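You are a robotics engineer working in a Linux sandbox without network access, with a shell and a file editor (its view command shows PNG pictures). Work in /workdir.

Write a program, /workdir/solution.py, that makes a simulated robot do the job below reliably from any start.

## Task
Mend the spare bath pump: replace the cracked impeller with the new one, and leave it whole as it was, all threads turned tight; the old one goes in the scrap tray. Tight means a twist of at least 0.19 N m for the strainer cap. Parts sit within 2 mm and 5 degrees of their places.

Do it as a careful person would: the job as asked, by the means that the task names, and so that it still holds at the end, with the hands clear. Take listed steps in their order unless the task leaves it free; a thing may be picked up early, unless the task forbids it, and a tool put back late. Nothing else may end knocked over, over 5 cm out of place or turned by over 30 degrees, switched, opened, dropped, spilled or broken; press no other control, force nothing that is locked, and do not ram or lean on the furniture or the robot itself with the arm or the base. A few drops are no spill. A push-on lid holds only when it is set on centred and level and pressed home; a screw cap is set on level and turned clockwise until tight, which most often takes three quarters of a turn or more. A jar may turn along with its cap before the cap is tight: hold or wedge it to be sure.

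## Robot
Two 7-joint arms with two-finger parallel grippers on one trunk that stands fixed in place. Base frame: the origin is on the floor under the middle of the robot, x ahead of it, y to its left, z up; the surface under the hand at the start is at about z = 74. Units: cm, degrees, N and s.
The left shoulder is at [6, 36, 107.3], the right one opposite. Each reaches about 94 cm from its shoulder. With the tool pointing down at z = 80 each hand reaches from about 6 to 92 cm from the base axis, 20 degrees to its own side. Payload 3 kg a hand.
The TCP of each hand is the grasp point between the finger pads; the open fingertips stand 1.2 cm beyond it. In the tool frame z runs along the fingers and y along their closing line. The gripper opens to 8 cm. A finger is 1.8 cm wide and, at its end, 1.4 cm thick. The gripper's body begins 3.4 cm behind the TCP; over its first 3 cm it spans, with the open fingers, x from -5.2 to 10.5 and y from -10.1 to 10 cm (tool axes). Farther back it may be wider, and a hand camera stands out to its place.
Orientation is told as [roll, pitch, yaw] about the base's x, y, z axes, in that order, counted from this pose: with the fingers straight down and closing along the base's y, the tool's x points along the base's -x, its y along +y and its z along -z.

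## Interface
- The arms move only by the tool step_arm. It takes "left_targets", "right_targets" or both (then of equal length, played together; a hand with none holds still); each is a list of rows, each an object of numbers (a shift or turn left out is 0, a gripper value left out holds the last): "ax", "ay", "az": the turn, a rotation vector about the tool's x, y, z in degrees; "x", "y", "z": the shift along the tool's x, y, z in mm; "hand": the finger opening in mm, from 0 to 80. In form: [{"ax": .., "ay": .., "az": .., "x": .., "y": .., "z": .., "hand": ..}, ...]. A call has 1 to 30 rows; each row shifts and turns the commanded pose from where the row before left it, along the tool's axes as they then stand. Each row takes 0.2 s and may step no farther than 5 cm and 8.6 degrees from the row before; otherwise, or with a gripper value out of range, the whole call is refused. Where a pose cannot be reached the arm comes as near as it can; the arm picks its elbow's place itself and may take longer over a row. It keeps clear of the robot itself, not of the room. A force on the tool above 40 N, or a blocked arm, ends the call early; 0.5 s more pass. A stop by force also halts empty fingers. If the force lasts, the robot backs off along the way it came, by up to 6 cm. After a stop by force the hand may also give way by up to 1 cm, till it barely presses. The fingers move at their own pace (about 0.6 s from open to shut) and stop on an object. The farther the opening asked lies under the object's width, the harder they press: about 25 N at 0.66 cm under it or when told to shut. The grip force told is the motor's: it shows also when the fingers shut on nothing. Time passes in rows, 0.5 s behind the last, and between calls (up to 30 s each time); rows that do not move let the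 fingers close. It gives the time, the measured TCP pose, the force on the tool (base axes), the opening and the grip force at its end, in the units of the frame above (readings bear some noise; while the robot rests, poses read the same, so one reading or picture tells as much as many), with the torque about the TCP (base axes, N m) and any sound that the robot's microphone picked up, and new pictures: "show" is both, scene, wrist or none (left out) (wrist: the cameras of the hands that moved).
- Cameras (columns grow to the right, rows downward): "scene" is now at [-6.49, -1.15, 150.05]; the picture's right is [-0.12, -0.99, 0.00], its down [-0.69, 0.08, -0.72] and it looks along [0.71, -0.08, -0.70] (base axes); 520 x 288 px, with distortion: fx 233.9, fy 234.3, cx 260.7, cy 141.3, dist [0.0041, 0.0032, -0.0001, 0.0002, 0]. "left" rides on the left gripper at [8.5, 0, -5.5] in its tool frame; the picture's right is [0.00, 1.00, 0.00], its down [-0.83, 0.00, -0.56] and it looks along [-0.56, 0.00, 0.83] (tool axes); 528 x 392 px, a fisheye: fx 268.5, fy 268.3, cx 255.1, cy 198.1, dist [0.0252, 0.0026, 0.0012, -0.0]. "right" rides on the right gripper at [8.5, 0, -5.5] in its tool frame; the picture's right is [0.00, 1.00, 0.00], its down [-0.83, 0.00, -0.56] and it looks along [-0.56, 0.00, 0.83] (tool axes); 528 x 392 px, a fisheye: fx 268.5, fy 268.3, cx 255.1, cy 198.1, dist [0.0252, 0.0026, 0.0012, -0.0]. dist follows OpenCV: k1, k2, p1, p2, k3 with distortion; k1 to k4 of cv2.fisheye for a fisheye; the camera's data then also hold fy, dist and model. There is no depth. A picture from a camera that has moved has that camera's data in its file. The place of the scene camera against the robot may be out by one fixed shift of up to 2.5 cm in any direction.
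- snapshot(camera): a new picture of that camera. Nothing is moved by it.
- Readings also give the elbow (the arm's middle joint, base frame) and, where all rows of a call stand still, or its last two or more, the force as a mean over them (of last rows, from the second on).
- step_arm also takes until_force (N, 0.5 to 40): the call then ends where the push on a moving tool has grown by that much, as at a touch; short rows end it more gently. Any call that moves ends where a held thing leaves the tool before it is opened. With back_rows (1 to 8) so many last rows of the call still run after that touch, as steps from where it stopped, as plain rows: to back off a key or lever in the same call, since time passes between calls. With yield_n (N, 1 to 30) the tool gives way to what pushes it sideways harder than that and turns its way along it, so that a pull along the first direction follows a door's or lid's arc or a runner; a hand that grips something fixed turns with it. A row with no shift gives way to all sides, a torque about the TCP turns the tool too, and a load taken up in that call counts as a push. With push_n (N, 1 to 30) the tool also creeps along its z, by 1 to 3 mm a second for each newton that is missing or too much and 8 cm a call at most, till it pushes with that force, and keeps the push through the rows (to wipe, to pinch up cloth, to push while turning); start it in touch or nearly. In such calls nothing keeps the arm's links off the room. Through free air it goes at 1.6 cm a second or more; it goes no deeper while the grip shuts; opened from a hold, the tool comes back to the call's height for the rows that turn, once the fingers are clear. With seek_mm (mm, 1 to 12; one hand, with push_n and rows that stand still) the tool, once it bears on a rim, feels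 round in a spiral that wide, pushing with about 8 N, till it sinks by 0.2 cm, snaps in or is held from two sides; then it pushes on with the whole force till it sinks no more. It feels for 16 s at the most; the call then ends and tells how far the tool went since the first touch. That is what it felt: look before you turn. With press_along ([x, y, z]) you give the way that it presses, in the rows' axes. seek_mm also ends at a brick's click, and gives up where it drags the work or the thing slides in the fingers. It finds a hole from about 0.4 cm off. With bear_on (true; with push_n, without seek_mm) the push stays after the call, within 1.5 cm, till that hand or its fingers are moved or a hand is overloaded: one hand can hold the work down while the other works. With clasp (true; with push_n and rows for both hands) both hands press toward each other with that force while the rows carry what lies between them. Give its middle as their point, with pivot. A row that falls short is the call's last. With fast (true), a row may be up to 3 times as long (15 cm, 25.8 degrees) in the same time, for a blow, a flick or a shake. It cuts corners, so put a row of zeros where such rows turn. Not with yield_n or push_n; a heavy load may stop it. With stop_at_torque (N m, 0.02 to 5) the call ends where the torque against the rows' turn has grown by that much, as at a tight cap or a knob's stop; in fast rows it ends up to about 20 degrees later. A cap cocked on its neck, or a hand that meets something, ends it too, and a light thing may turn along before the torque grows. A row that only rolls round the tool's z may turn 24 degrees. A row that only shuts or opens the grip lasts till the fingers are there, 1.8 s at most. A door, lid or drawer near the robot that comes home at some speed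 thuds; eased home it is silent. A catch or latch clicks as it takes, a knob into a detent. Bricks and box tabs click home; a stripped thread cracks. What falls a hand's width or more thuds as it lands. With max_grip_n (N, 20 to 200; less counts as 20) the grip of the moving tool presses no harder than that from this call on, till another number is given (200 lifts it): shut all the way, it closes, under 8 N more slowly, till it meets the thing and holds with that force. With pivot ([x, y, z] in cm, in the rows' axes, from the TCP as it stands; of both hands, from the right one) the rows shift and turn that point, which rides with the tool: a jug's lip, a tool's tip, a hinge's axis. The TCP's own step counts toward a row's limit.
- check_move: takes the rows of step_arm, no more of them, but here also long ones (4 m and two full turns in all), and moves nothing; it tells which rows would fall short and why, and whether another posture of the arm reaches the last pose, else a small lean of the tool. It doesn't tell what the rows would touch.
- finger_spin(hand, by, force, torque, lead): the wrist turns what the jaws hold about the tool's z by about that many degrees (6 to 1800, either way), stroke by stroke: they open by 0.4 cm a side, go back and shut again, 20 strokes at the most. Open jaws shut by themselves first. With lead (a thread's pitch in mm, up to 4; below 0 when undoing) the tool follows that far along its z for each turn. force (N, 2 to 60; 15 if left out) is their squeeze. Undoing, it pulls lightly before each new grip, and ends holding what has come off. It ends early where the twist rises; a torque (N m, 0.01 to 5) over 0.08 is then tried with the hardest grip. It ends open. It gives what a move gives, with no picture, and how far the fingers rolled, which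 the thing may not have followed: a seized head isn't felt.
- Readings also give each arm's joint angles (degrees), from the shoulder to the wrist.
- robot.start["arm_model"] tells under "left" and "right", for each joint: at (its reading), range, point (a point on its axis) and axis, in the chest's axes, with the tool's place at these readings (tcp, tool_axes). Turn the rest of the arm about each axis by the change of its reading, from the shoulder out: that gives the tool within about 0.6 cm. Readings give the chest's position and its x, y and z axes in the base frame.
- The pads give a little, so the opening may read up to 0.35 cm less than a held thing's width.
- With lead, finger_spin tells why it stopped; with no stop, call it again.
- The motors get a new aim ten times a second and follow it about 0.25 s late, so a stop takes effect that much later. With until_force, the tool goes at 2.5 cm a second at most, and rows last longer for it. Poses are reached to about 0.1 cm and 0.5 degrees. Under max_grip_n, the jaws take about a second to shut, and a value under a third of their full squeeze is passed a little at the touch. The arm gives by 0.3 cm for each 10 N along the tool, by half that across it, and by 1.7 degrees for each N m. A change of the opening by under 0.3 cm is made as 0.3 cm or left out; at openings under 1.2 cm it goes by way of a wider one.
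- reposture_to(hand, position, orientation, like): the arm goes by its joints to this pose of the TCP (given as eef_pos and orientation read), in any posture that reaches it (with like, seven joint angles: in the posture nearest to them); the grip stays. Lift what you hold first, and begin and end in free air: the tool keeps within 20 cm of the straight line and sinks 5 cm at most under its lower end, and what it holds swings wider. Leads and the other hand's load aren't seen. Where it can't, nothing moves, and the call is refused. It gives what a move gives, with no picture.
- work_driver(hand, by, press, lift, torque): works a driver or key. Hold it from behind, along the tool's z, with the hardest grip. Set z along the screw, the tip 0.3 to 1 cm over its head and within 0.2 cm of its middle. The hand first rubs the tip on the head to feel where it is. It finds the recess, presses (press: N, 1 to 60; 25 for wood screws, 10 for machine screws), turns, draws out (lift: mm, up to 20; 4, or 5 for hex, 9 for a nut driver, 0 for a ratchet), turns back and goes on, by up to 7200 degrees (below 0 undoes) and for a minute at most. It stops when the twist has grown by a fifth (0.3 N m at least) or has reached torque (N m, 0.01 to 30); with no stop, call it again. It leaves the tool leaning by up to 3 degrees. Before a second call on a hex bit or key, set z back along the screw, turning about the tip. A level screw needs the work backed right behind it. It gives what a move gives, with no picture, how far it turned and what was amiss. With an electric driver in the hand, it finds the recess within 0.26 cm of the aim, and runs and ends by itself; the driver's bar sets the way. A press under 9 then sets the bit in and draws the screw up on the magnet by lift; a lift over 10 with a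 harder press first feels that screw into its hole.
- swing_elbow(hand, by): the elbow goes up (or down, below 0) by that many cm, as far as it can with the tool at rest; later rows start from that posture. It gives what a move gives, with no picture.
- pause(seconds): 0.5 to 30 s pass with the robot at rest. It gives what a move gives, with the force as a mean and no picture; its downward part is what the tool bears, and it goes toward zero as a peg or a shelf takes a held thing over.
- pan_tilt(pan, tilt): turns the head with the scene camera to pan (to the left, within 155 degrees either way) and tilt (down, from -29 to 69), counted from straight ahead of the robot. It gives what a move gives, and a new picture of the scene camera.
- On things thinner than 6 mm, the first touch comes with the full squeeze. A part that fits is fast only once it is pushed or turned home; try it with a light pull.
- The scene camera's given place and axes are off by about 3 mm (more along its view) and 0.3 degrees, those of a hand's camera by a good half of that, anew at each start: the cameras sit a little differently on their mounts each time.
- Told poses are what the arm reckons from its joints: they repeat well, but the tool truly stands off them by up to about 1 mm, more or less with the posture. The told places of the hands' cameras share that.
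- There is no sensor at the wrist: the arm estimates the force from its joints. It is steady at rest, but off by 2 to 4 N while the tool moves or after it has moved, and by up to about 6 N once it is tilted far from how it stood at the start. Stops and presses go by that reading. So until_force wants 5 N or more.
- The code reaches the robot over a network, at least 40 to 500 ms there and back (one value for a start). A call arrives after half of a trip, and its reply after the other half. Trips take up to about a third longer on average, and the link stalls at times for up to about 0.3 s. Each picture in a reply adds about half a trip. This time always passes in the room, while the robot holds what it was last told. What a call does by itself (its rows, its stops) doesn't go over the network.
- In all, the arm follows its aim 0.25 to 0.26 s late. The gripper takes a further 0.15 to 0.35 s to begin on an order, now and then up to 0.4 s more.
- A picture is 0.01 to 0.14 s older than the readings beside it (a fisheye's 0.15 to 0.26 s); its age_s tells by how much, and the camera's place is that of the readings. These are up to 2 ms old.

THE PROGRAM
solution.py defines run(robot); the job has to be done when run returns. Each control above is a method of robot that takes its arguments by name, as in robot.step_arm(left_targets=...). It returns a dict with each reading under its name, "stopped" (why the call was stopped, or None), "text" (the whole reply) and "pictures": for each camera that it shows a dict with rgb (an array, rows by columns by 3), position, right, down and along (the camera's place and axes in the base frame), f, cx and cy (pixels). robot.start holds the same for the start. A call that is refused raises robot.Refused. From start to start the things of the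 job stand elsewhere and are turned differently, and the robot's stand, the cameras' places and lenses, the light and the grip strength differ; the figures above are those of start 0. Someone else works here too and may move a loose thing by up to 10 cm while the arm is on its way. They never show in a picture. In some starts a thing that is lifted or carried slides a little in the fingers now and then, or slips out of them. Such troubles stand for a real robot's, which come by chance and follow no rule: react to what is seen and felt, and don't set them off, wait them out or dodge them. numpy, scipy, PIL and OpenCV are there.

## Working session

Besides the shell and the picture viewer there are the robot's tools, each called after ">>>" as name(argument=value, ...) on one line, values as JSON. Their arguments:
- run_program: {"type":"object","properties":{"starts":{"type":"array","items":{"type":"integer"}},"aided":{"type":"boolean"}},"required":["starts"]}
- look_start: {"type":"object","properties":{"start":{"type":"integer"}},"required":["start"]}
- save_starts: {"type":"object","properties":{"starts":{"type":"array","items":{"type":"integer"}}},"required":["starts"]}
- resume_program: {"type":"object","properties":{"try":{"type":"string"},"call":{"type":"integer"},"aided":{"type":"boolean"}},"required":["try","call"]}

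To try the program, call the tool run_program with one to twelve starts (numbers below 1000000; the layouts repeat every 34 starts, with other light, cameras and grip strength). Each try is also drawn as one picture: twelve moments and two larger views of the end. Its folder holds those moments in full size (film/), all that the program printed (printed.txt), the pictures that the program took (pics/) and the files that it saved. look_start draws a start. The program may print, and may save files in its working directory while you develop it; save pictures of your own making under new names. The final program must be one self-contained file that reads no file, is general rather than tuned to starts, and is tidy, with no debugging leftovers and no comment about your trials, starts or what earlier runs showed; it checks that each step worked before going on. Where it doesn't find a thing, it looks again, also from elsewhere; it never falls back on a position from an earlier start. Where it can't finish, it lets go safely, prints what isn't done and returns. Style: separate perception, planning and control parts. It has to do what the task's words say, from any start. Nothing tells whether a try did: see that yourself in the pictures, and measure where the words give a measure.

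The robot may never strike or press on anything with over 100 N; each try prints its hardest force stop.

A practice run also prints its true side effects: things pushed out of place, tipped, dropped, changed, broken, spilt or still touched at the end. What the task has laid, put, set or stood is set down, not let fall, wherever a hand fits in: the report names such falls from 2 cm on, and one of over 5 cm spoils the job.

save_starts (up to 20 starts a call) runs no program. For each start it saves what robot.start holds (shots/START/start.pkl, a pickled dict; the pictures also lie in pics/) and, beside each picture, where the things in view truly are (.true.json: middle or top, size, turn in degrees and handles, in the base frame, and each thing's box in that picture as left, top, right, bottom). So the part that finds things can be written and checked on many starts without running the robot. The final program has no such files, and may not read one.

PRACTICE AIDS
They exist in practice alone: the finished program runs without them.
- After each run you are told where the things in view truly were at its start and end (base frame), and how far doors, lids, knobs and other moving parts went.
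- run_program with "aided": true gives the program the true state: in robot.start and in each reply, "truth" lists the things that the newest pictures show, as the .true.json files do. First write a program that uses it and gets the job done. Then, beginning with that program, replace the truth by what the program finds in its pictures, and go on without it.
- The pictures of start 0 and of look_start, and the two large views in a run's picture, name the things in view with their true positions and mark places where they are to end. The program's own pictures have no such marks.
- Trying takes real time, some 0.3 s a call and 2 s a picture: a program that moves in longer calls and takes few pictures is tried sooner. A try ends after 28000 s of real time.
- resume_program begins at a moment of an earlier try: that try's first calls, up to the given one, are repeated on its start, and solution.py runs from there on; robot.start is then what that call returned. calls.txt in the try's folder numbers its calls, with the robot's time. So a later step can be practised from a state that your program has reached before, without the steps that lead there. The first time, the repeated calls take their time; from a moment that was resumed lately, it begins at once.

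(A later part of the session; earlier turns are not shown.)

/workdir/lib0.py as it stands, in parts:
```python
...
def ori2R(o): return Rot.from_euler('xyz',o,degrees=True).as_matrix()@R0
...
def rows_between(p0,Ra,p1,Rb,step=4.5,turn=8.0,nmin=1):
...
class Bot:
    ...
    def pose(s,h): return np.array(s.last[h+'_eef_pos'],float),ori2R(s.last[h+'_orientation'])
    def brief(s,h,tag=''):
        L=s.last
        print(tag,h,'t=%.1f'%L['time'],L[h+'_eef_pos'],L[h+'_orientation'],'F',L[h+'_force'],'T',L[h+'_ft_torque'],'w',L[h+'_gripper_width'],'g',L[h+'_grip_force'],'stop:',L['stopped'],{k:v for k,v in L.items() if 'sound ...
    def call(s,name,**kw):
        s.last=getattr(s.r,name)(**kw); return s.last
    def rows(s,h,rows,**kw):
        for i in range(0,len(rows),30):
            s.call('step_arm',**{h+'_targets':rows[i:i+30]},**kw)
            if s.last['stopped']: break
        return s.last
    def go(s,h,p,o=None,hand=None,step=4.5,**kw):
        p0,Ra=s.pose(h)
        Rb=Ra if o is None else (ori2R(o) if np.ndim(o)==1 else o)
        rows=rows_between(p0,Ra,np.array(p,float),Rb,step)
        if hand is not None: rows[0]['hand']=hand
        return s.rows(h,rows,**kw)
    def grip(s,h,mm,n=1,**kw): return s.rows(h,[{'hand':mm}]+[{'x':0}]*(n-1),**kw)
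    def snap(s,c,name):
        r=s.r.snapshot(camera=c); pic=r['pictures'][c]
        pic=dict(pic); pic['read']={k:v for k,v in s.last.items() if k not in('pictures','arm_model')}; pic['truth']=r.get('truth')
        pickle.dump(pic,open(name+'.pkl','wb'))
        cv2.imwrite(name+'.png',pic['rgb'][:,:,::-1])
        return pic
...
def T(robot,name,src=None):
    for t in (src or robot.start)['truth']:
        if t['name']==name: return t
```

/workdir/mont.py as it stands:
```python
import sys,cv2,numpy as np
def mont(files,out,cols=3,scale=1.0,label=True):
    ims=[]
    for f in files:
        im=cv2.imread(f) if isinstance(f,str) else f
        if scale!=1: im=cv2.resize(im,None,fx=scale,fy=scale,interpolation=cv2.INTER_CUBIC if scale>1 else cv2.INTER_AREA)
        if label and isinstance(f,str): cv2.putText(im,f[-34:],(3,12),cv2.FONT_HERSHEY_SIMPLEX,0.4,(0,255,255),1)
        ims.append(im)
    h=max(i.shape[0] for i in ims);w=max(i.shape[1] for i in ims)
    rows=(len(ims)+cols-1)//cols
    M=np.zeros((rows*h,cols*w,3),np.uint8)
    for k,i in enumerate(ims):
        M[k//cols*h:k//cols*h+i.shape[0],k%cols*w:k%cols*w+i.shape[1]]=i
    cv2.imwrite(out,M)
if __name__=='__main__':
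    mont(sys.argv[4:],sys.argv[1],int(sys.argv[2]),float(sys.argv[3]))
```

View /workdir/view/m.png

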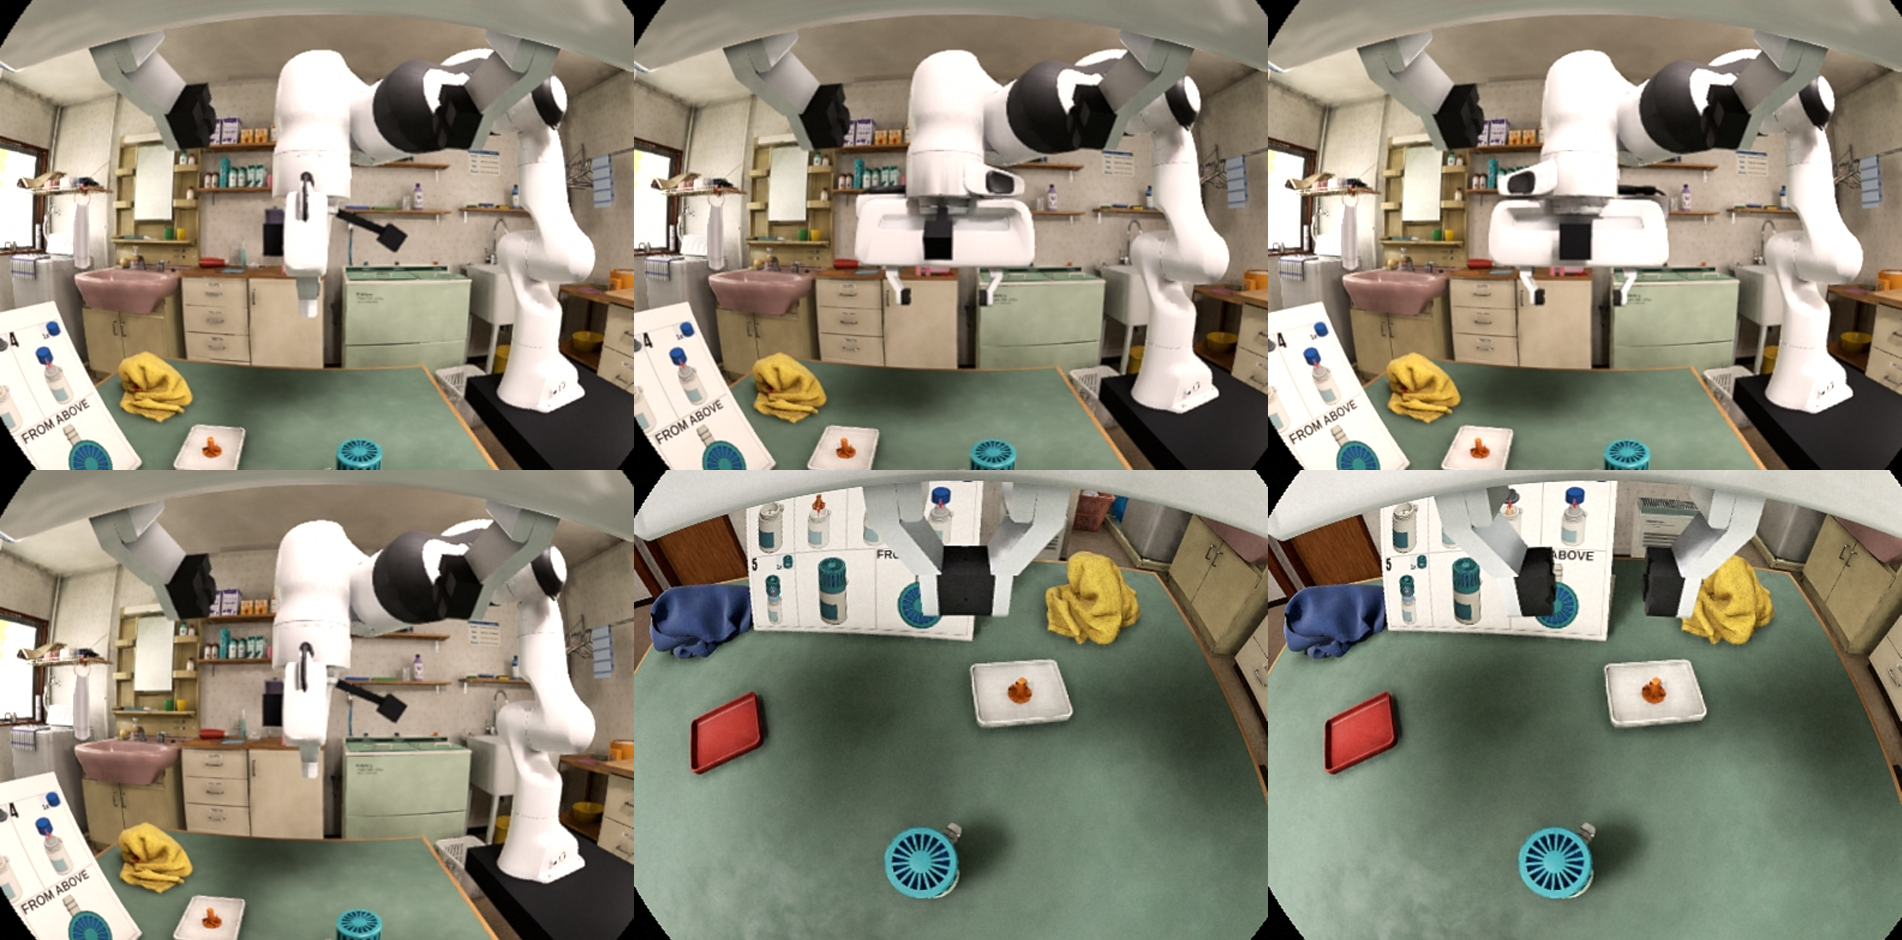

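View /workdir/view/m3.png

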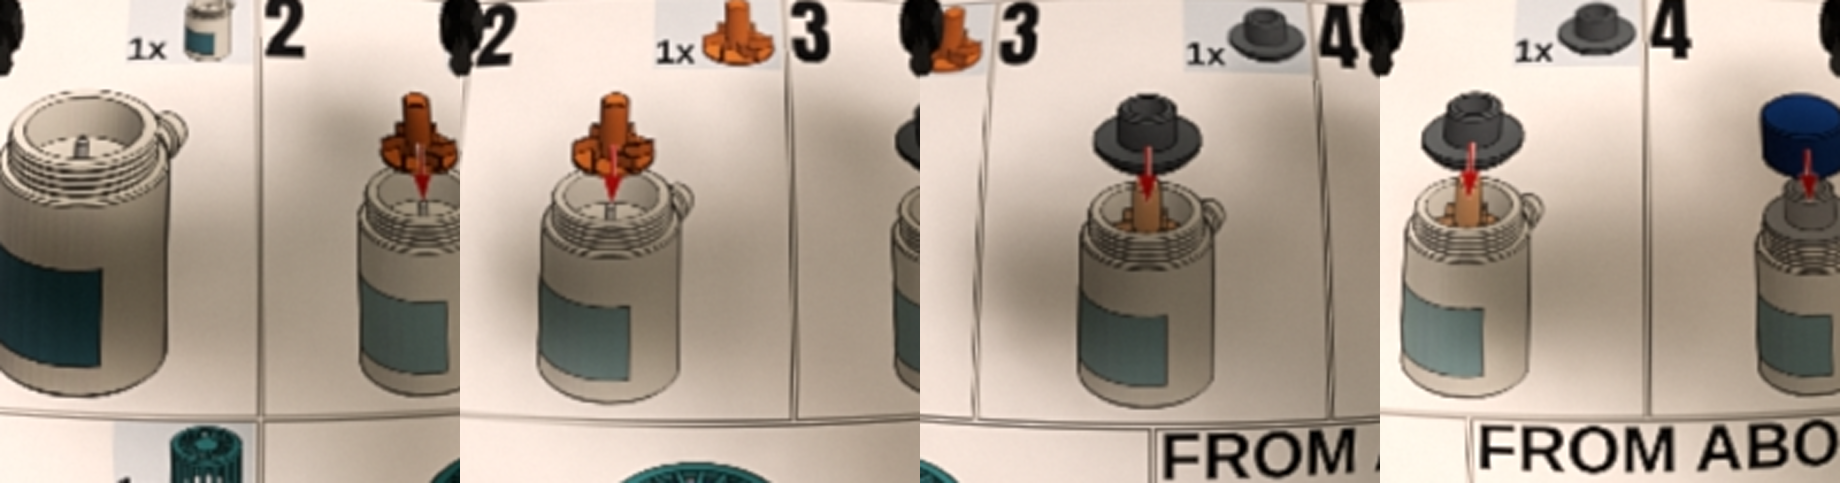

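```bash
cd /workdir; cat > geo.py <<'E'
import numpy as np, cv2, pickle
def project(pic,P):
    P=np.asarray(P,float)-pic['position']
    x=P@pic['right'];y=P@pic['down'];z=P@pic['along'];k=pic['dist']
    if pic['model']=='fisheye':
        r=np.hypot(x,y);th=np.arctan2(r,z);t2=th*th
        s=th*(1+t2*(k[0]+t2*(k[1]+t2*(k[2]+t2*k[3]))))/np.maximum(r,1e-9)
        u,v=x*s,y*s
    else:
        a,b=x/z,y/z;r2=a*a+b*b;g=1+r2*(k[0]+r2*(k[1]+r2*k[4]))
        u=a*g+2*k[2]*a*b+k[3]*(r2+2*a*a);v=b*g+k[2]*(r2+2*b*b)+2*k[3]*a*b
    return np.stack([pic['f']*u+pic['cx'],pic['fy']*v+pic['cy']],-1)
def rect(pic,o,ex,ey,xr,yr,ppc=20,grid=True):
    xs=np.arange(xr[0],xr[1],1/ppc);ys=np.arange(yr[0],yr[1],1/ppc)
    X,Y=np.meshgrid(xs,ys)
    uv=project(pic,np.array(o,float)+X[...,None]*np.array(ex,float)+Y[...,None]*np.array(ey,float)).astype(np.float32)
    im=cv2.remap(pic['rgb'][:,:,::-1],uv[...,0],uv[...,1],cv2.INTER_CUBIC)
    if grid:
        g=1 if grid is True else grid
        ov=im.copy()
        for x in np.arange(np.ceil(xr[0]/g)*g,xr[1],g):
            c=int(round((x-xr[0])*ppc));cv2.line(ov,(c,0),(c,im.shape[0]),(0,0,255) if abs(x)<1e-6 else (0,255,255),1);cv2.putText(im,'%g'%x,(c+1,10),0,0.35,(255,0,255),1)
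        for y in np.arange(np.ceil(yr[0]/g)*g,yr[1],g):
            c=int(round((y-yr[0])*ppc));cv2.line(ov,(0,c),(im.shape[1],c),(0,0,255) if abs(y)<1e-6 else (0,255,255),1);cv2.putText(im,'%g'%y,(1,c-1),0,0.35,(255,0,255),1)
        im=cv2.addWeighted(im,0.75,ov,0.25,0)
    return im
def load(f): return pickle.load(open(f,'rb'))
E
python3 -c "
from geo import *
from mont import mont
d='runs/005_start7/'
a=rect(load(d+'hand0.pkl'),[55,-12,105],[-1,0,0],[0,0,-1],(-10,24),(-32,3),22,2)
b=rect(load(d+'hand1.pkl'),[55,-12,105],[1,0,0],[0,0,-1],(-14,14),(-32,3),22,2)
mont([a,b],'view/m.png',2)
"
```

```text
(no output)
```

View /workdir/view/m.png

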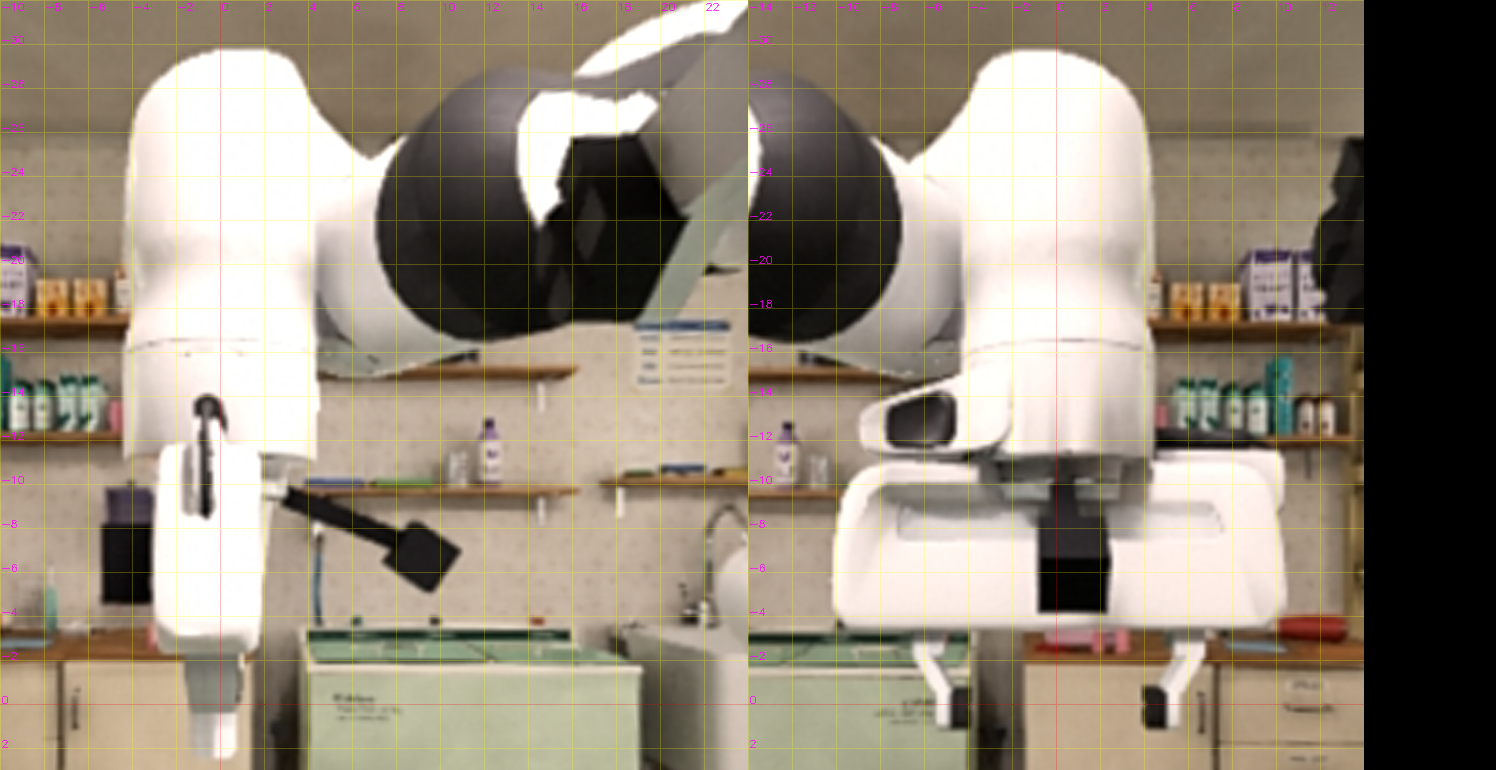

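```bash
cd /workdir; cat >> lib0.py <<'E'
def tr(r,names=None):
    for t in r.get('truth') or []:
        if any(k in t['name'] for k in ('impeller','pump','cap')) and 'leaflet' not in t['name'] and 'scrap' not in t['name']:
            print('      ',t['name'],t['centre'],'yaw',t['yaw'],'tilt',t['tilt'],t['foot_top_z'],t['size'],{k:v for k,v in t.items() if k not in('name','centre','yaw','tilt','foot_top_z','size','box')})
def extra(r):
    skip=('time','eef_pos','orientation','force:','ft_torque','gripper_width','joint angles','elbow','chest','head pan','joints allow')
    for l in r['text'].split('\n'):
        if not any(k in l[:28] for k in skip): print('   >>',l)
E
cat > e3.py <<'E'
def run(robot):
    b=Bot(robot)
    c=np.array(T(robot,'strainer cap')['centre'])
    h='right'
    b.go('left',[50,35,110],[0,0,0])
    b.go(h,[c[0],c[1],95],[0,0,0]); b.brief(h)
    b.go(h,[c[0],c[1],84.6],[0,0,0]); b.brief(h)
    b.grip(h,0); b.brief(h); extra(b.last)
    b.call('pause',seconds=1); b.brief(h); tr(b.last)
    b.go(h,[c[0],c[1],86.6],[0,0,0]); b.call('pause',seconds=1); b.brief(h,'lifted'); tr(b.last)
    b.go(h,[c[0],c[1],84.6],[0,0,0]); b.call('pause',seconds=1); b.brief(h,'down'); tr(b.last)
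    b.rows(h,[{'x':0}]*8,push_n=28); b.brief(h,'push'); extra(b.last)
    for i in range(4):
        b.rows(h,[{'az':-3}]*5,push_n=28); b.brief(h,'turn'); extra(b.last); tr(b.last)
    b.grip(h,80)
    b.go(h,[c[0],c[1],84.6],[0,0,0]); b.brief(h)
    b.call('finger_spin',hand=h,by=-180,force=15,lead=-3); b.brief(h,'spin'); extra(b.last); tr(b.last)
    b.snap(h,'a')
E
cat lib0.py e3.py > solution.py
```

```text
(no output)
```

>>> run_program(starts=[7], aided=true)

```text
start 7: the program ran to its end; ended at 38 s after 18 calls; force stops 0; side effects: none; picture: runs/006_start7/film.png
truly, at the start (base frame, cm): spare bath pump middle [49.9, -9.3, 78.1], turned -122.0 degrees; new impeller middle [72.5, -20.0, 75.9], turned -85.0 degrees; pump cover middle [49.0, -8.8, 82.9], turned -122.0 degrees; pump filter middle [49.0, -8.8, 83.8], turned -122.0 degrees; strainer cap middle [49.0, -8.8, 83.3], turned -122.0 degrees; pump scrap top [65.5, 23.9, 74.4], turned -63.0 degrees; scrap tray middle [65.5, 23.9, 74.8], turned -63.0 degrees; spare bath pump leaflet middle [95.1, 6.0, 87.3], turned -97.0 degrees; spares dish middle [72.5, -20.0, 74.8], turned -85.0 degrees
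truly, at the end (base frame, cm): spare bath pump middle [47.1, -9.7, 78.1], turned 117.0 degrees; new impeller middle [72.5, -20.0, 75.9], turned -85.0 degrees; pump cover middle [48.0, -9.3, 82.9], turned 117.0 degrees; pump filter middle [48.0, -9.3, 83.8], turned 117.0 degrees; strainer cap middle [48.0, -9.2, 83.3], turned 117.0 degrees; pump scrap top [65.5, 23.9, 74.4], turned -63.0 degrees; spares dish middle [72.5, -20.0, 74.8], turned -85.0 degrees; scrap tray middle [65.5, 23.9, 74.8], turned -63.0 degrees
 yaw -108.0 tilt 0 [81.0, 85.6] [5.7, 5.7, 4.6] {}
turn right t=19.1 [49.25, -8.61, 84.57] [0.1, -0.6, 29.7] F [-3.2, 0.6, 27.3] T [-0.28, -0.23, 0.0] w 5.59 g 35.4 stop: None {}
       spare bath pump [50.2, -8.7, 78.1] yaw -93.0 tilt 0 [74.0, 82.2] [5.6, 7.7, 8.2] {}
       new impeller [72.5, -20.0, 75.9] yaw -85.0 tilt 0 [74.4, 77.4] [3.4, 3.4, 3.0] {}
       pump cover [49.2, -8.7, 82.9] yaw -93.0 tilt 0 [81.6, 84.2] [4.7, 4.7, 2.6] {}
       pump filter [49.2, -8.7, 83.8] yaw -93.0 tilt 0 [82.5, 85.1] [4.5, 4.5, 2.6] {}
       strainer cap [49.2, -8.7, 83.3] yaw -93.0 tilt 0 [81.0, 85.6] [5.7, 5.7, 4.6] {}
turn right t=20.7 [49.29, -8.61, 84.57] [-0.1, -0.7, 44.6] F [-1.2, -0.1, 24.3] T [0.08, -0.33, -0.21] w 5.59 g 35.9 stop: None {}
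       spare bath pump [50.3, -8.5, 78.1] yaw -78.0 tilt 0 [74.0, 82.2] [5.6, 7.7, 8.2] {}
       new impeller [72.5, -20.0, 75.9] yaw -85.0 tilt 0 [74.4, 77.4] [3.4, 3.4, 3.0] {}
       pump cover [49.3, -8.7, 82.9] yaw -78.0 tilt 0 [81.6, 84.2] [4.7, 4.7, 2.6] {}
       pump filter [49.3, -8.7, 83.8] yaw -78.0 tilt 0 [82.5, 85.1] [4.5, 4.5, 2.6] {}
       strainer cap [49.2, -8.7, 83.3] yaw -78.0 tilt 0 [81.0, 85.6] [5.7, 5.7, 4.6] {}
turn right t=22.4 [49.26, -8.51, 84.57] [0.0, -0.8, 59.4] F [-3.1, 1.5, 26.0] T [0.28, -0.14, 0.12] w 5.59 g 36.4 stop: None {}
       spare bath pump [50.2, -8.1, 78.1] yaw -63.0 tilt 0 [74.0, 82.2] [5.6, 7.7, 8.2] {}
       new impeller [72.5, -20.0, 75.9] yaw -85.0 tilt 0 [74.4, 77.4] [3.4, 3.4, 3.0] {}
       pump cover [49.3, -8.6, 82.9] yaw -63.0 tilt 0 [81.6, 84.2] [4.7, 4.7, 2.6] {}
       pump filter [49.3, -8.6, 83.8] yaw -63.0 tilt 0 [82.5, 85.1] [4.5, 4.5, 2.6] {}
       strainer cap [49.2, -8.6, 83.3] yaw -63.0 tilt 0 [81.0, 85.6] [5.7, 5.7, 4.6] {}
 right t=26.3 [48.7, -9.11, 83.27] [-0.3, 0.2, 0.4] F [-1.2, 0.8, -1.3] T [-0.05, -0.38, 0.18] w 7.98 g 0.0 stop: None {}
spin right t=38.1 [48.59, -9.11, 83.32] [0.3, -0.1, -179.2] F [-0.2, 1.4, -0.8] T [-0.17, -0.25, 0.09] w 7.16 g 0.1 stop: None {}
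   >> fingers rolled: -180.0
   >> strokes: 2
       spare bath pump [47.1, -9.7, 78.1] yaw 117.0 tilt 0 [74.0, 82.2] [5.6, 7.7, 8.2] {}
       new impeller [72.5, -20.0, 75.9] yaw -85.0 tilt 0 [74.4, 77.4] [3.4, 3.4, 3.0] {}
       pump cover [48.0, -9.3, 82.9] yaw 117.0 tilt 0 [81.6, 84.2] [4.7, 4.7, 2.6] {}
       pump filter [48.0, -9.3, 83.8] yaw 117.0 tilt 0 [82.5, 85.1] [4.5, 4.5, 2.6] {}
       strainer cap [48.0, -9.2, 83.3] yaw 117.0 tilt 0 [81.0, 85.6] [5.7, 5.7, 4.6] {}
```

```bash
cd /workdir; cat $(ls -d runs/*/ | tail -1)printed.txt | cut -c1-250
```

```text
 right t=4.0 [48.9, -8.76, 95.04] [-0.1, 0.0, 0.0] F [-0.8, 0.2, -1.1] T [-0.01, -0.47, 0.05] w 8.0 g 0.0 stop: None {}
 right t=5.4 [49.09, -8.79, 84.6] [0.0, 0.0, 0.0] F [-0.7, 0.7, -0.3] T [-0.24, -0.46, 0.13] w 8.0 g 0.1 stop: None {}
 right t=7.1 [49.08, -8.77, 84.61] [-0.1, 0.0, 0.0] F [-0.9, 1.2, -0.7] T [-0.25, -0.48, 0.07] w 5.61 g 36.4 stop: None {}
 right t=8.7 [49.08, -8.77, 84.61] [-0.1, 0.0, 0.0] F [-0.9, 1.3, -0.5] T [-0.25, -0.48, 0.08] w 5.61 g 35.6 stop: None {}
       spare bath pump [49.9, -9.3, 78.1] yaw -122.0 tilt 0 [74.0, 82.2] [5.6, 7.7, 8.2] {}
       new impeller [72.5, -20.0, 75.9] yaw -85.0 tilt 0 [74.4, 77.4] [3.4, 3.4, 3.0] {}
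       pump cover [49.0, -8.8, 82.9] yaw -122.0 tilt 0 [81.6, 84.2] [4.7, 4.7, 2.6] {}
       pump filter [49.0, -8.8, 83.8] yaw -122.0 tilt 0 [82.5, 85.2] [4.5, 4.5, 2.6] {}
       strainer cap [49.0, -8.8, 83.3] yaw -122.0 tilt 0 [81.0, 85.6] [5.7, 5.7, 4.6] {}
lifted right t=11.2 [49.02, -8.81, 86.59] [0.0, 0.0, 0.0] F [-1.3, 0.7, -4.0] T [0.0, -0.41, 0.13] w 5.61 g 36.3 stop: None {}
       spare bath pump [49.8, -9.4, 80.1] yaw -122.0 tilt 0 [76.0, 84.2] [5.6, 7.7, 8.2] {}
       new impeller [72.5, -20.0, 75.9] yaw -85.0 tilt 0 [74.4, 77.4] [3.4, 3.4, 3.0] {}
       pump cover [49.0, -8.9, 84.9] yaw -122.0 tilt 0 [83.6, 86.2] [4.7, 4.7, 2.6] {}
       pump filter [49.0, -8.9, 85.8] yaw -122.0 tilt 0 [84.5, 87.1] [4.5, 4.5, 2.6] {}
       strainer cap [49.0, -8.8, 85.3] yaw -122.0 tilt 0 [83.0, 87.6] [5.7, 5.7, 4.6] {}
down right t=13.6 [48.99, -8.82, 84.6] [0.0, -0.1, 0.0] F [-1.7, 0.9, -3.0] T [-0.14, -0.46, 0.26] w 5.59 g 35.3 stop: None {}
       spare bath pump [49.8, -9.4, 78.1] yaw -122.0 tilt 0 [74.0, 82.2] [5.6, 7.7, 8.2] {}
       new impeller [72.5, -20.0, 75.9] yaw -85.0 tilt 0 [74.4, 77.4] [3.4, 3.4, 3.0] {}
       pump cover [48.9, -8.9, 82.9] yaw -122.0 tilt 0 [81.6, 84.2] [4.7, 4.7, 2.6] {}
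       pump filter [48.9, -8.9, 83.8] yaw -122.0 tilt 0 [82.5, 85.2] [4.5, 4.5, 2.6] {}
       strainer cap [48.9, -8.8, 83.3] yaw -122.0 tilt 0 [81.0, 85.6] [5.7, 5.7, 4.6] {}
push right t=15.8 [49.09, -8.73, 84.6] [-0.1, -0.2, 0.0] F [-7.9, -3.1, 25.4] T [-0.33, -0.24, 0.23] w 5.59 g 35.7 stop: None {}
turn right t=17.5 [49.28, -8.64, 84.58] [0.1, -0.5, 14.5] F [-3.5, 0.2, 24.2] T [-0.11, -0.4, -0.1] w 5.59 g 35.7 stop: None {}
       spare bath pump [50.2, -9.0, 78.1] yaw -108.0 tilt 0 [74.0, 82.2] [5.6, 7.7, 8.2] {}
       new impeller [72.5, -20.0, 75.9] yaw -85.0 tilt 0 [74.4, 77.4] [3.4, 3.4, 3.0] {}
       pump cover [49.2, -8.7, 82.9] yaw -108.0 tilt 0 [81.6, 84.2] [4.7, 4.7, 2.6] {}
       pump filter [49.2, -8.7, 83.8] yaw -108.0 tilt 0 [82.5, 85.1] [4.5, 4.5, 2.6] {}
       strainer cap [49.2, -8.7, 83.3] yaw -108.0 tilt 0 [81.0, 85.6] [5.7, 5.7, 4.6] {}
turn right t=19.1 [49.25, -8.61, 84.57] [0.1, -0.6, 29.7] F [-3.2, 0.6, 27.3] T [-0.28, -0.23, 0.0] w 5.59 g 35.4 stop: None {}
       spare bath pump [50.2, -8.7, 78.1] yaw -93.0 tilt 0 [74.0, 82.2] [5.6, 7.7, 8.2] {}
       new impeller [72.5, -20.0, 75.9] yaw -85.0 tilt 0 [74.4, 77.4] [3.4, 3.4, 3.0] {}
       pump cover [49.2, -8.7, 82.9] yaw -93.0 tilt 0 [81.6, 84.2] [4.7, 4.7, 2.6] {}
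       pump filter [49.2, -8.7, 83.8] yaw -93.0 tilt 0 [82.5, 85.1] [4.5, 4.5, 2.6] {}
       strainer cap [49.2, -8.7, 83.3] yaw -93.0 tilt 0 [81.0, 85.6] [5.7, 5.7, 4.6] {}
turn right t=20.7 [49.29, -8.61, 84.57] [-0.1, -0.7, 44.6] F [-1.2, -0.1, 24.3] T [0.08, -0.33, -0.21] w 5.59 g 35.9 stop: None {}
       spare bath pump [50.3, -8.5, 78.1] yaw -78.0 tilt 0 [74.0, 82.2] [5.6, 7.7, 8.2] {}
       new impeller [72.5, -20.0, 75.9] yaw -85.0 tilt 0 [74.4, 77.4] [3.4, 3.4, 3.0] {}
       pump cover [49.3, -8.7, 82.9] yaw -78.0 tilt 0 [81.6, 84.2] [4.7, 4.7, 2.6] {}
       pump filter [49.3, -8.7, 83.8] yaw -78.0 tilt 0 [82.5, 85.1] [4.5, 4.5, 2.6] {}
       strainer cap [49.2, -8.7, 83.3] yaw -78.0 tilt 0 [81.0, 85.6] [5.7, 5.7, 4.6] {}
turn right t=22.4 [49.26, -8.51, 84.57] [0.0, -0.8, 59.4] F [-3.1, 1.5, 26.0] T [0.28, -0.14, 0.12] w 5.59 g 36.4 stop: None {}
       spare bath pump [50.2, -8.1, 78.1] yaw -63.0 tilt 0 [74.0, 82.2] [5.6, 7.7, 8.2] {}
       new impeller [72.5, -20.0, 75.9] yaw -85.0 tilt 0 [74.4, 77.4] [3.4, 3.4, 3.0] {}
       pump cover [49.3, -8.6, 82.9] yaw -63.0 tilt 0 [81.6, 84.2] [4.7, 4.7, 2.6] {}
       pump filter [49.3, -8.6, 83.8] yaw -63.0 tilt 0 [82.5, 85.1] [4.5, 4.5, 2.6] {}
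       strainer cap [49.2, -8.6, 83.3] yaw -63.0 tilt 0 [81.0, 85.6] [5.7, 5.7, 4.6] {}
 right t=26.3 [48.7, -9.11, 83.27] [-0.3, 0.2, 0.4] F [-1.2, 0.8, -1.3] T [-0.05, -0.38, 0.18] w 7.98 g 0.0 stop: None {}
spin right t=38.1 [48.59, -9.11, 83.32] [0.3, -0.1, -179.2] F [-0.2, 1.4, -0.8] T [-0.17, -0.25, 0.09] w 7.16 g 0.1 stop: None {}
   >> fingers rolled: -180.0
   >> strokes: 2
       spare bath pump [47.1, -9.7, 78.1] yaw 117.0 tilt 0 [74.0, 82.2] [5.6, 7.7, 8.2] {}
       new impeller [72.5, -20.0, 75.9] yaw -85.0 tilt 0 [74.4, 77.4] [3.4, 3.4, 3.0] {}
       pump cover [48.0, -9.3, 82.9] yaw 117.0 tilt 0 [81.6, 84.2] [4.7, 4.7, 2.6] {}
       pump filter [48.0, -9.3, 83.8] yaw 117.0 tilt 0 [82.5, 85.1] [4.5, 4.5, 2.6] {}
       strainer cap [48.0, -9.2, 83.3] yaw 117.0 tilt 0 [81.0, 85.6] [5.7, 5.7, 4.6] {}
```

```bash
cd /workdir; cat >> lib0.py <<'E'
EZ=np.array([0,0,1.])
def unit(a): return np.array([math.cos(math.radians(a)),math.sin(math.radians(a)),0])
def frame(az,lean):
    u=unit(az);s,c=math.sin(math.radians(lean)),math.cos(math.radians(lean))
    z=-(s*u+c*EZ);x=-c*u+s*EZ
    return np.stack([x,np.cross(z,x),z],1)
def exact(b,h,p,R,**kw):
    b.go(h,p,R,**kw)
    for i in range(2):
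        q,Q=b.pose(h)
        if b.last['stopped'] or (np.linalg.norm(q-p)<0.04 and np.degrees(Rot.from_matrix(Q.T@R).magnitude())<0.35): break
        b.go(h,p,R)
def longrow(b,h,p,R):
    p0,Ra=b.pose(h);d=Ra.T@(np.array(p)-p0)*10;a=np.degrees(Rot.from_matrix(Ra.T@R).as_rotvec())
    return dict(x=float(d[0]),y=float(d[1]),z=float(d[2]),ax=float(a[0]),ay=float(a[1]),az=float(a[2]))
def check(b,h,p,R):
    p0,Ra=b.pose(h)
    return b.r.check_move(**{h+'_targets':rows_between(p0,Ra,np.array(p,float),R,2,6)[:30]})['text']
E
cat > e4.py <<'E'
def run(robot):
    b=Bot(robot)
    c=np.array(T(robot,'strainer cap')['centre'])
    H,W='right','left'
    P=np.array([56,4,0.])
    b.go(W,[50,35,110],[0,0,0])
    b.go(H,[c[0],c[1],95],[0,0,-60]); exact(b,H,np.array([c[0],c[1],84.2]),ori2R([0,0,-60]))
    b.grip(H,0)
    b.go(H,[c[0],c[1],85.2]); b.go(H,P+85.2*EZ,[0,0,55]); exact(b,H,P+84.2*EZ,ori2R([0,0,55])); b.grip(H,80)
    b.go(H,P+95*EZ)
    b.call('pause',seconds=.5); tr(b.last)
    c=np.array(T(robot,'strainer cap',b.last)['centre']); P=np.array([c[0],c[1],0])
    aH=-100; RH=frame(aH,83)
    b.go(H,P+100*EZ+unit(aH)*10,frame(aH,0)); b.go(H,P+90*EZ+unit(aH)*10,RH); b.brief(H); print(b.last[H+'_joint angles'],b.last[H+'_elbow'])
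    exact(b,H,P+79.3*EZ+unit(aH)*8,RH); b.brief(H); print(b.last[H+'_joint angles'],b.last[H+'_elbow'])
    b.snap(H,'h0')
    exact(b,H,P+79.3*EZ+unit(aH)*0.3,RH,step=2); b.brief(H); print(b.last[H+'_joint angles'],b.last[H+'_elbow'])
    b.grip(H,0); b.brief(H); b.snap(H,'h1'); tr(b.last)
    aW=aH+180
    b.go(W,P+98*EZ+unit(aW)*5,frame(aW,32)); b.brief(W); print(b.last[W+'_joint angles'],b.last[W+'_elbow'])
    b.snap(W,'w0')
    for L in (20,25,30,35,40):
        for psi in (-60,-30,0,20):
            print(L,psi,check(b,W,P+83.8*EZ,frame(aW+psi,L)))
    b.snap('scene','s0')
E
cat lib0.py e4.py > solution.py
```

```text
(no output)
```

>>> run_program(starts=[7], aided=true)

```text
start 7: the program ran to its end; ended at 41 s after 47 calls; force stops 0; side effects: pump body is still touched; picture: runs/007_start7/film.png
truly, at the start (base frame, cm): spare bath pump middle [49.9, -9.3, 78.1], turned -122.0 degrees; new impeller middle [72.5, -20.0, 75.9], turned -85.0 degrees; pump cover middle [49.0, -8.8, 82.9], turned -122.0 degrees; pump filter middle [49.0, -8.8, 83.8], turned -122.0 degrees; strainer cap middle [49.0, -8.8, 83.3], turned -122.0 degrees; pump scrap top [65.5, 23.9, 74.4], turned -63.0 degrees; scrap tray middle [65.5, 23.9, 74.8], turned -63.0 degrees; spare bath pump leaflet middle [95.1, 6.0, 87.3], turned -97.0 degrees; spares dish middle [72.5, -20.0, 74.8], turned -85.0 degrees
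truly, at the end (base frame, cm): spare bath pump middle [56.0, 5.0, 78.1], turned -7.0 degrees; new impeller middle [72.5, -20.0, 75.9], turned -85.0 degrees; pump cover middle [56.0, 3.9, 82.9], turned -7.0 degrees; pump filter middle [56.0, 3.9, 83.8], turned -7.0 degrees; strainer cap middle [55.9, 3.9, 83.3], turned -7.0 degrees; pump scrap top [65.5, 23.9, 74.4], turned -63.0 degrees; scrap tray middle [65.5, 23.9, 74.8], turned -63.0 degrees; spares dish middle [72.5, -20.0, 74.8], turned -85.0 degrees; spare bath pump leaflet middle [95.1, 6.0, 87.3], turned -97.0 degrees
       spare bath pump [56.0, 4.9, 78.1] yaw -7.0 tilt 0 [74.0, 82.2] [5.6, 7.7, 8.2] {}
       new impeller [72.5, -20.0, 75.9] yaw -85.0 tilt 0 [74.4, 77.4] [3.4, 3.4, 3.0] {}
       pump cover [56.0, 3.9, 82.9] yaw -7.0 tilt 0 [81.6, 84.2] [4.7, 4.7, 2.6] {}
       pump filter [56.0, 3.9, 83.8] yaw -7.0 tilt 0 [82.5, 85.1] [4.5, 4.5, 2.6] {}
       strainer cap [55.9, 3.9, 83.3] yaw -7.0 tilt 0 [81.0, 85.6] [5.7, 5.7, 4.6] {}
 right t=26.9 [54.16, -5.98, 90.09] [1.7, 82.9, -98.4] F [-0.3, 3.2, -0.1] T [-0.3, -0.38, 0.13] w 7.96 g 0.1 stop: None {}
[53.1, 29.8, -38.2, 134.2, 120.0, 87.9, 27.2] [22.91, -22.0, 131.5]
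 right t=29.8 [54.55, -4.02, 79.24] [-0.3, 83.2, -100.0] F [-0.4, 5.0, -0.8] T [-0.32, -0.47, -0.02] w 7.96 g 0.0 stop: None {}
[48.7, 48.1, -30.8, 125.0, 128.4, 94.3, 22.4] [27.8, -17.51, 123.11]
 right t=33.0 [55.82, 3.61, 79.25] [-0.3, 82.8, -100.5] F [0.5, 4.6, -1.2] T [0.01, -0.47, 0.08] w 7.96 g 0.0 stop: None {}
[52.1, 49.4, -26.7, 117.6, 134.4, 85.9, 25.5] [26.59, -15.6, 122.31]
 right t=34.8 [55.82, 3.56, 79.25] [-0.3, 82.8, -100.1] F [0.4, 4.8, -0.9] T [-0.02, -0.42, 0.09] w 5.52 g 35.9 stop: None {}
       spare bath pump [56.0, 5.0, 78.1] yaw -7.0 tilt 0 [74.0, 82.2] [5.6, 7.7, 8.2] {}
       new impeller [72.5, -20.0, 75.9] yaw -85.0 tilt 0 [74.4, 77.4] [3.4, 3.4, 3.0] {}
       pump cover [56.0, 3.9, 82.9] yaw -7.0 tilt 0 [81.6, 84.2] [4.7, 4.7, 2.6] {}
       pump filter [56.0, 3.9, 83.8] yaw -7.0 tilt 0 [82.5, 85.1] [4.5, 4.5, 2.6] {}
       strainer cap [55.9, 3.9, 83.3] yaw -7.0 tilt 0 [81.0, 85.6] [5.7, 5.7, 4.6] {}
 left t=37.8 [56.77, 8.85, 98.04] [0.1, 32.0, 80.3] F [2.3, -0.1, 2.5] T [0.06, 0.31, -0.31] w 8.0 g 0.0 stop: None {}
[11.8, 9.8, 9.9, 123.2, 41.5, 48.2, 73.1] [18.81, 31.89, 137.09]
20 -60 every row is in reach
20 -30 every row is in reach
20 0 every row is in reach
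20 20 every row is in reach
25 -60 every row is in reach
25 -30 every row is in reach
25 0 every row is in reach
25 20 every row is in reach
30 -60 every row is in reach
30 -30 every row is in reach
30 0 every row is in reach
30 20 every row is in reach
35 -60 every row is in reach
35 -30 every row is in reach
35 0 every row is in reach
35 20 every row is in reach
40 -60 every row is in reach
40 -30 every row is in reach
40 0 every row is in reach
40 20 every row is in reach
```

```bash
cd /workdir; D=$(ls -d runs/*/ | tail -1); cat ${D}printed.txt | cut -c1-250; python3 mont.py view/m.png 2 1.5 ${D}h0.png ${D}h1.png ${D}w0.png ${D}s0.png; tail -3 ${D}calls.txt
```

```text
       spare bath pump [56.0, 4.9, 78.1] yaw -7.0 tilt 0 [74.0, 82.2] [5.6, 7.7, 8.2] {}
       new impeller [72.5, -20.0, 75.9] yaw -85.0 tilt 0 [74.4, 77.4] [3.4, 3.4, 3.0] {}
       pump cover [56.0, 3.9, 82.9] yaw -7.0 tilt 0 [81.6, 84.2] [4.7, 4.7, 2.6] {}
       pump filter [56.0, 3.9, 83.8] yaw -7.0 tilt 0 [82.5, 85.1] [4.5, 4.5, 2.6] {}
       strainer cap [55.9, 3.9, 83.3] yaw -7.0 tilt 0 [81.0, 85.6] [5.7, 5.7, 4.6] {}
 right t=26.9 [54.16, -5.98, 90.09] [1.7, 82.9, -98.4] F [-0.3, 3.2, -0.1] T [-0.3, -0.38, 0.13] w 7.96 g 0.1 stop: None {}
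[53.1, 29.8, -38.2, 134.2, 120.0, 87.9, 27.2] [22.91, -22.0, 131.5]
 right t=29.8 [54.55, -4.02, 79.24] [-0.3, 83.2, -100.0] F [-0.4, 5.0, -0.8] T [-0.32, -0.47, -0.02] w 7.96 g 0.0 stop: None {}
[48.7, 48.1, -30.8, 125.0, 128.4, 94.3, 22.4] [27.8, -17.51, 123.11]
 right t=33.0 [55.82, 3.61, 79.25] [-0.3, 82.8, -100.5] F [0.5, 4.6, -1.2] T [0.01, -0.47, 0.08] w 7.96 g 0.0 stop: None {}
[52.1, 49.4, -26.7, 117.6, 134.4, 85.9, 25.5] [26.59, -15.6, 122.31]
 right t=34.8 [55.82, 3.56, 79.25] [-0.3, 82.8, -100.1] F [0.4, 4.8, -0.9] T [-0.02, -0.42, 0.09] w 5.52 g 35.9 stop: None {}
       spare bath pump [56.0, 5.0, 78.1] yaw -7.0 tilt 0 [74.0, 82.2] [5.6, 7.7, 8.2] {}
       new impeller [72.5, -20.0, 75.9] yaw -85.0 tilt 0 [74.4, 77.4] [3.4, 3.4, 3.0] {}
       pump cover [56.0, 3.9, 82.9] yaw -7.0 tilt 0 [81.6, 84.2] [4.7, 4.7, 2.6] {}
       pump filter [56.0, 3.9, 83.8] yaw -7.0 tilt 0 [82.5, 85.1] [4.5, 4.5, 2.6] {}
       strainer cap [55.9, 3.9, 83.3] yaw -7.0 tilt 0 [81.0, 85.6] [5.7, 5.7, 4.6] {}
 left t=37.8 [56.77, 8.85, 98.04] [0.1, 32.0, 80.3] F [2.3, -0.1, 2.5] T [0.06, 0.31, -0.31] w 8.0 g 0.0 stop: None {}
[11.8, 9.8, 9.9, 123.2, 41.5, 48.2, 73.1] [18.81, 31.89, 137.09]
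20 -60 every row is in reach
20 -30 every row is in reach
20 0 every row is in reach
20 20 every row is in reach
25 -60 every row is in reach
25 -30 every row is in reach
25 0 every row is in reach
25 20 every row is in reach
30 -60 every row is in reach
30 -30 every row is in reach
30 0 every row is in reach
30 20 every row is in reach
35 -60 every row is in reach
35 -30 every row is in reach
35 0 every row is in reach
35 20 every row is in reach
40 -60 every row is in reach
40 -30 every row is in reach
40 0 every row is in reach
40 20 every row is in reach
45 40.3 s check_move
46 40.4 s check_move
47 40.5 s snapshot
```

View /workdir/view/m.png

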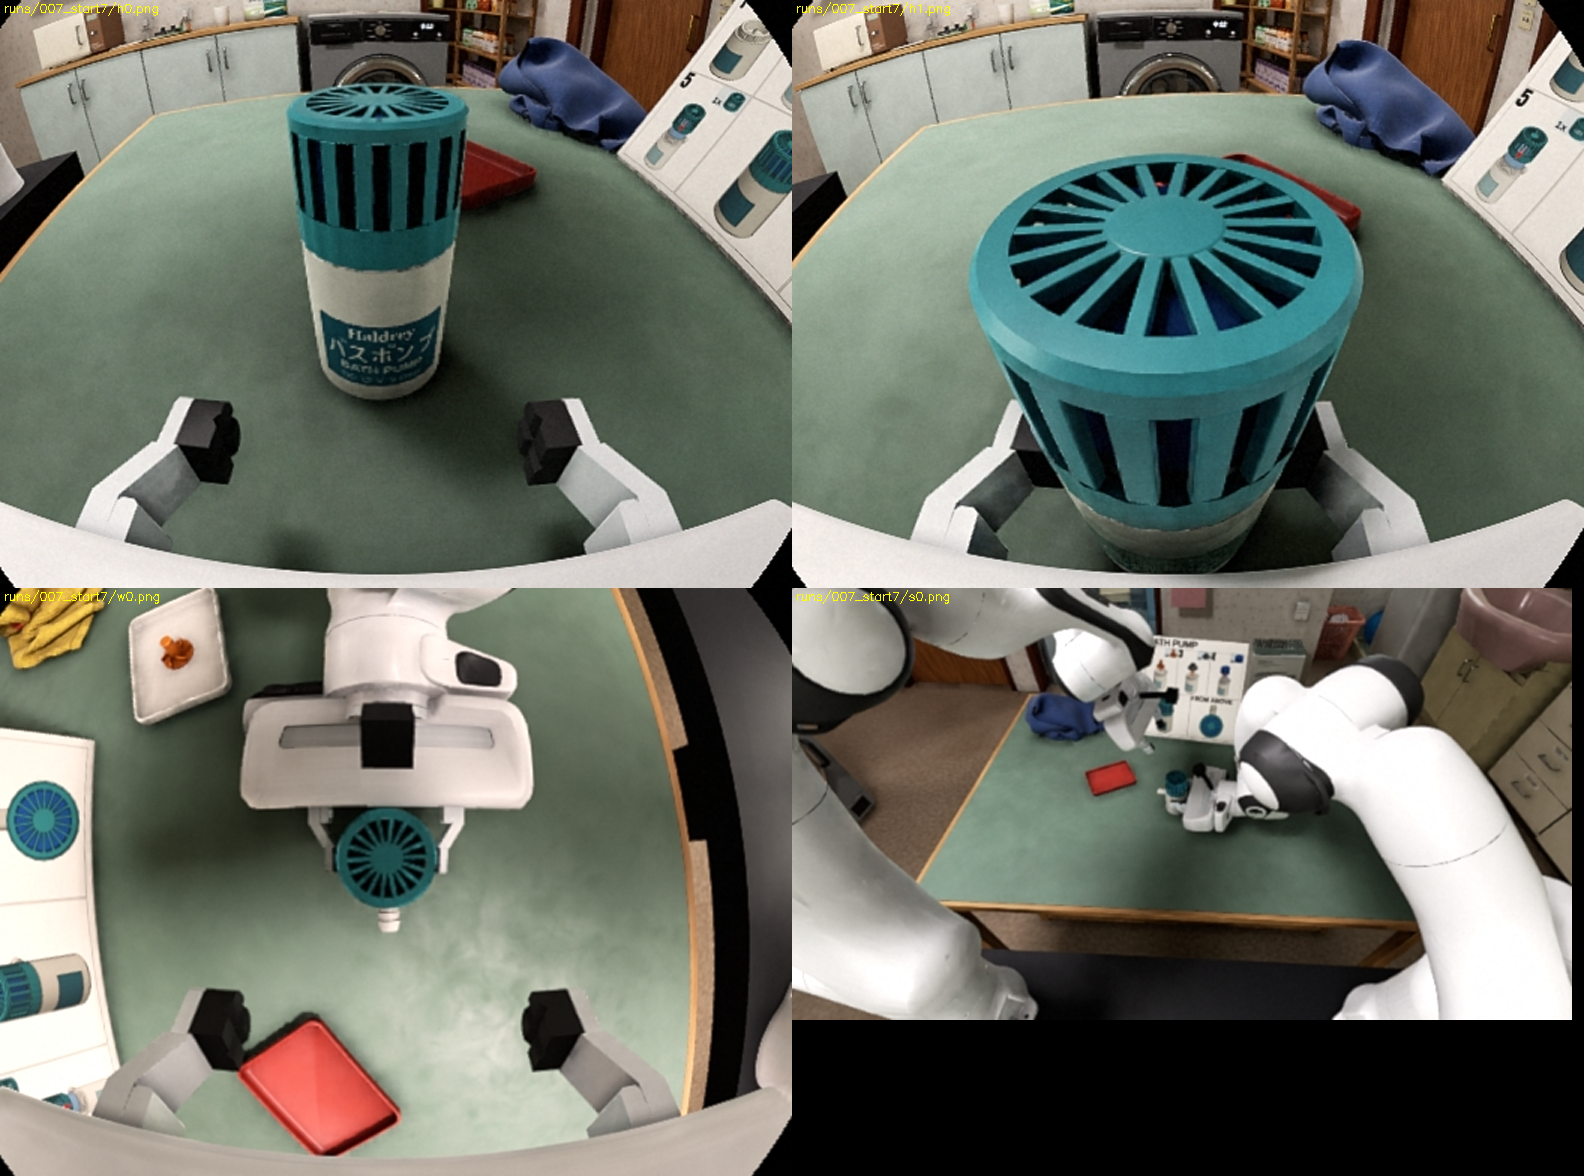

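```bash
cd /workdir; cat >> lib0.py <<'E'
def arc(b,h,deg,dz=0,n=None,**kw):
    p,R=b.pose(h); n=n or int(math.ceil(abs(deg)/6))
    ax=R.T@EZ
    rows=[dict(ax=float(ax[0]*deg/n),ay=float(ax[1]*deg/n),az=float(ax[2]*deg/n),x=float(ax[0]*dz*10/n),y=float(ax[1]*dz*10/n),z=float(ax[2]*dz*10/n)) for i in range(n)]
    return b.rows(h,rows,**kw)
def shift(b,h,d,n=1,**kw):
    p,R=b.pose(h); v=R.T@np.array(d,float)*10/n
    return b.rows(h,[dict(x=float(v[0]),y=float(v[1]),z=float(v[2]))]*n,**kw)
def both(b,tag=''):
    L=b.last
    print(tag,'t=%.1f'%L['time'],'| L',L['left_eef_pos'],L['left_orientation'],'F',L['left_force'],'T',L['left_ft_torque'],'w',L['left_gripper_width'],L['left_grip_force'],'| R',L['right_eef_pos'],'F',L['right_force'],'T',L['right_ft_torque'],L['stopped'] or '')
    skip=('time','eef_pos','orientation','force:','ft_torque','gripper_width','joint angles','elbow','chest','head pan','joints allow')
    for l in L['text'].split('\n'):
        if not any(k in l[:28] for k in skip): print('   >>',l)
def t1(b,*names):
    for n in names:
        t=T(b.r,n,b.last)
        if t: print('        ',n,t['centre'],'yaw',t['yaw'],'tilt',t['tilt'],t['foot_top_z'],t['size'])
E
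cat > e5.py <<'E'
def run(robot):
    b=Bot(robot)
    H,W='right','left'
    P=np.array([55.95,3.9,0.]); aW=80
    b.go(W,P+90*EZ,frame(aW-45,32))
    for k in range(10):
        z=84.3+0.04*k
        exact(b,W,P+z*EZ,frame(aW-45,32),step=2); both(b,'at')
        b.grip(W,0); both(b,'grip')
        if k==0:
            b.snap(H,'h0'); b.snap(W,'w0'); b.snap('scene','s0')
            for i in range(6):
                arc(b,W,2); both(b,'  turn'); t1(b,'strainer cap','spare bath pump')
            arc(b,W,48,0.04)
        else: arc(b,W,60,0.04)
        both(b,'turned'); t1(b,'strainer cap','spare bath pump')
        shift(b,W,[0,0,0.25]); both(b,'pull'); t1(b,'strainer cap')
        shift(b,W,[0,0,-0.25])
        b.snap(H,'h%d'%(k+1))
        b.grip(W,68); arc(b,W,-60)
E
cat lib0.py e5.py > solution.py
```

```text
(no output)
```

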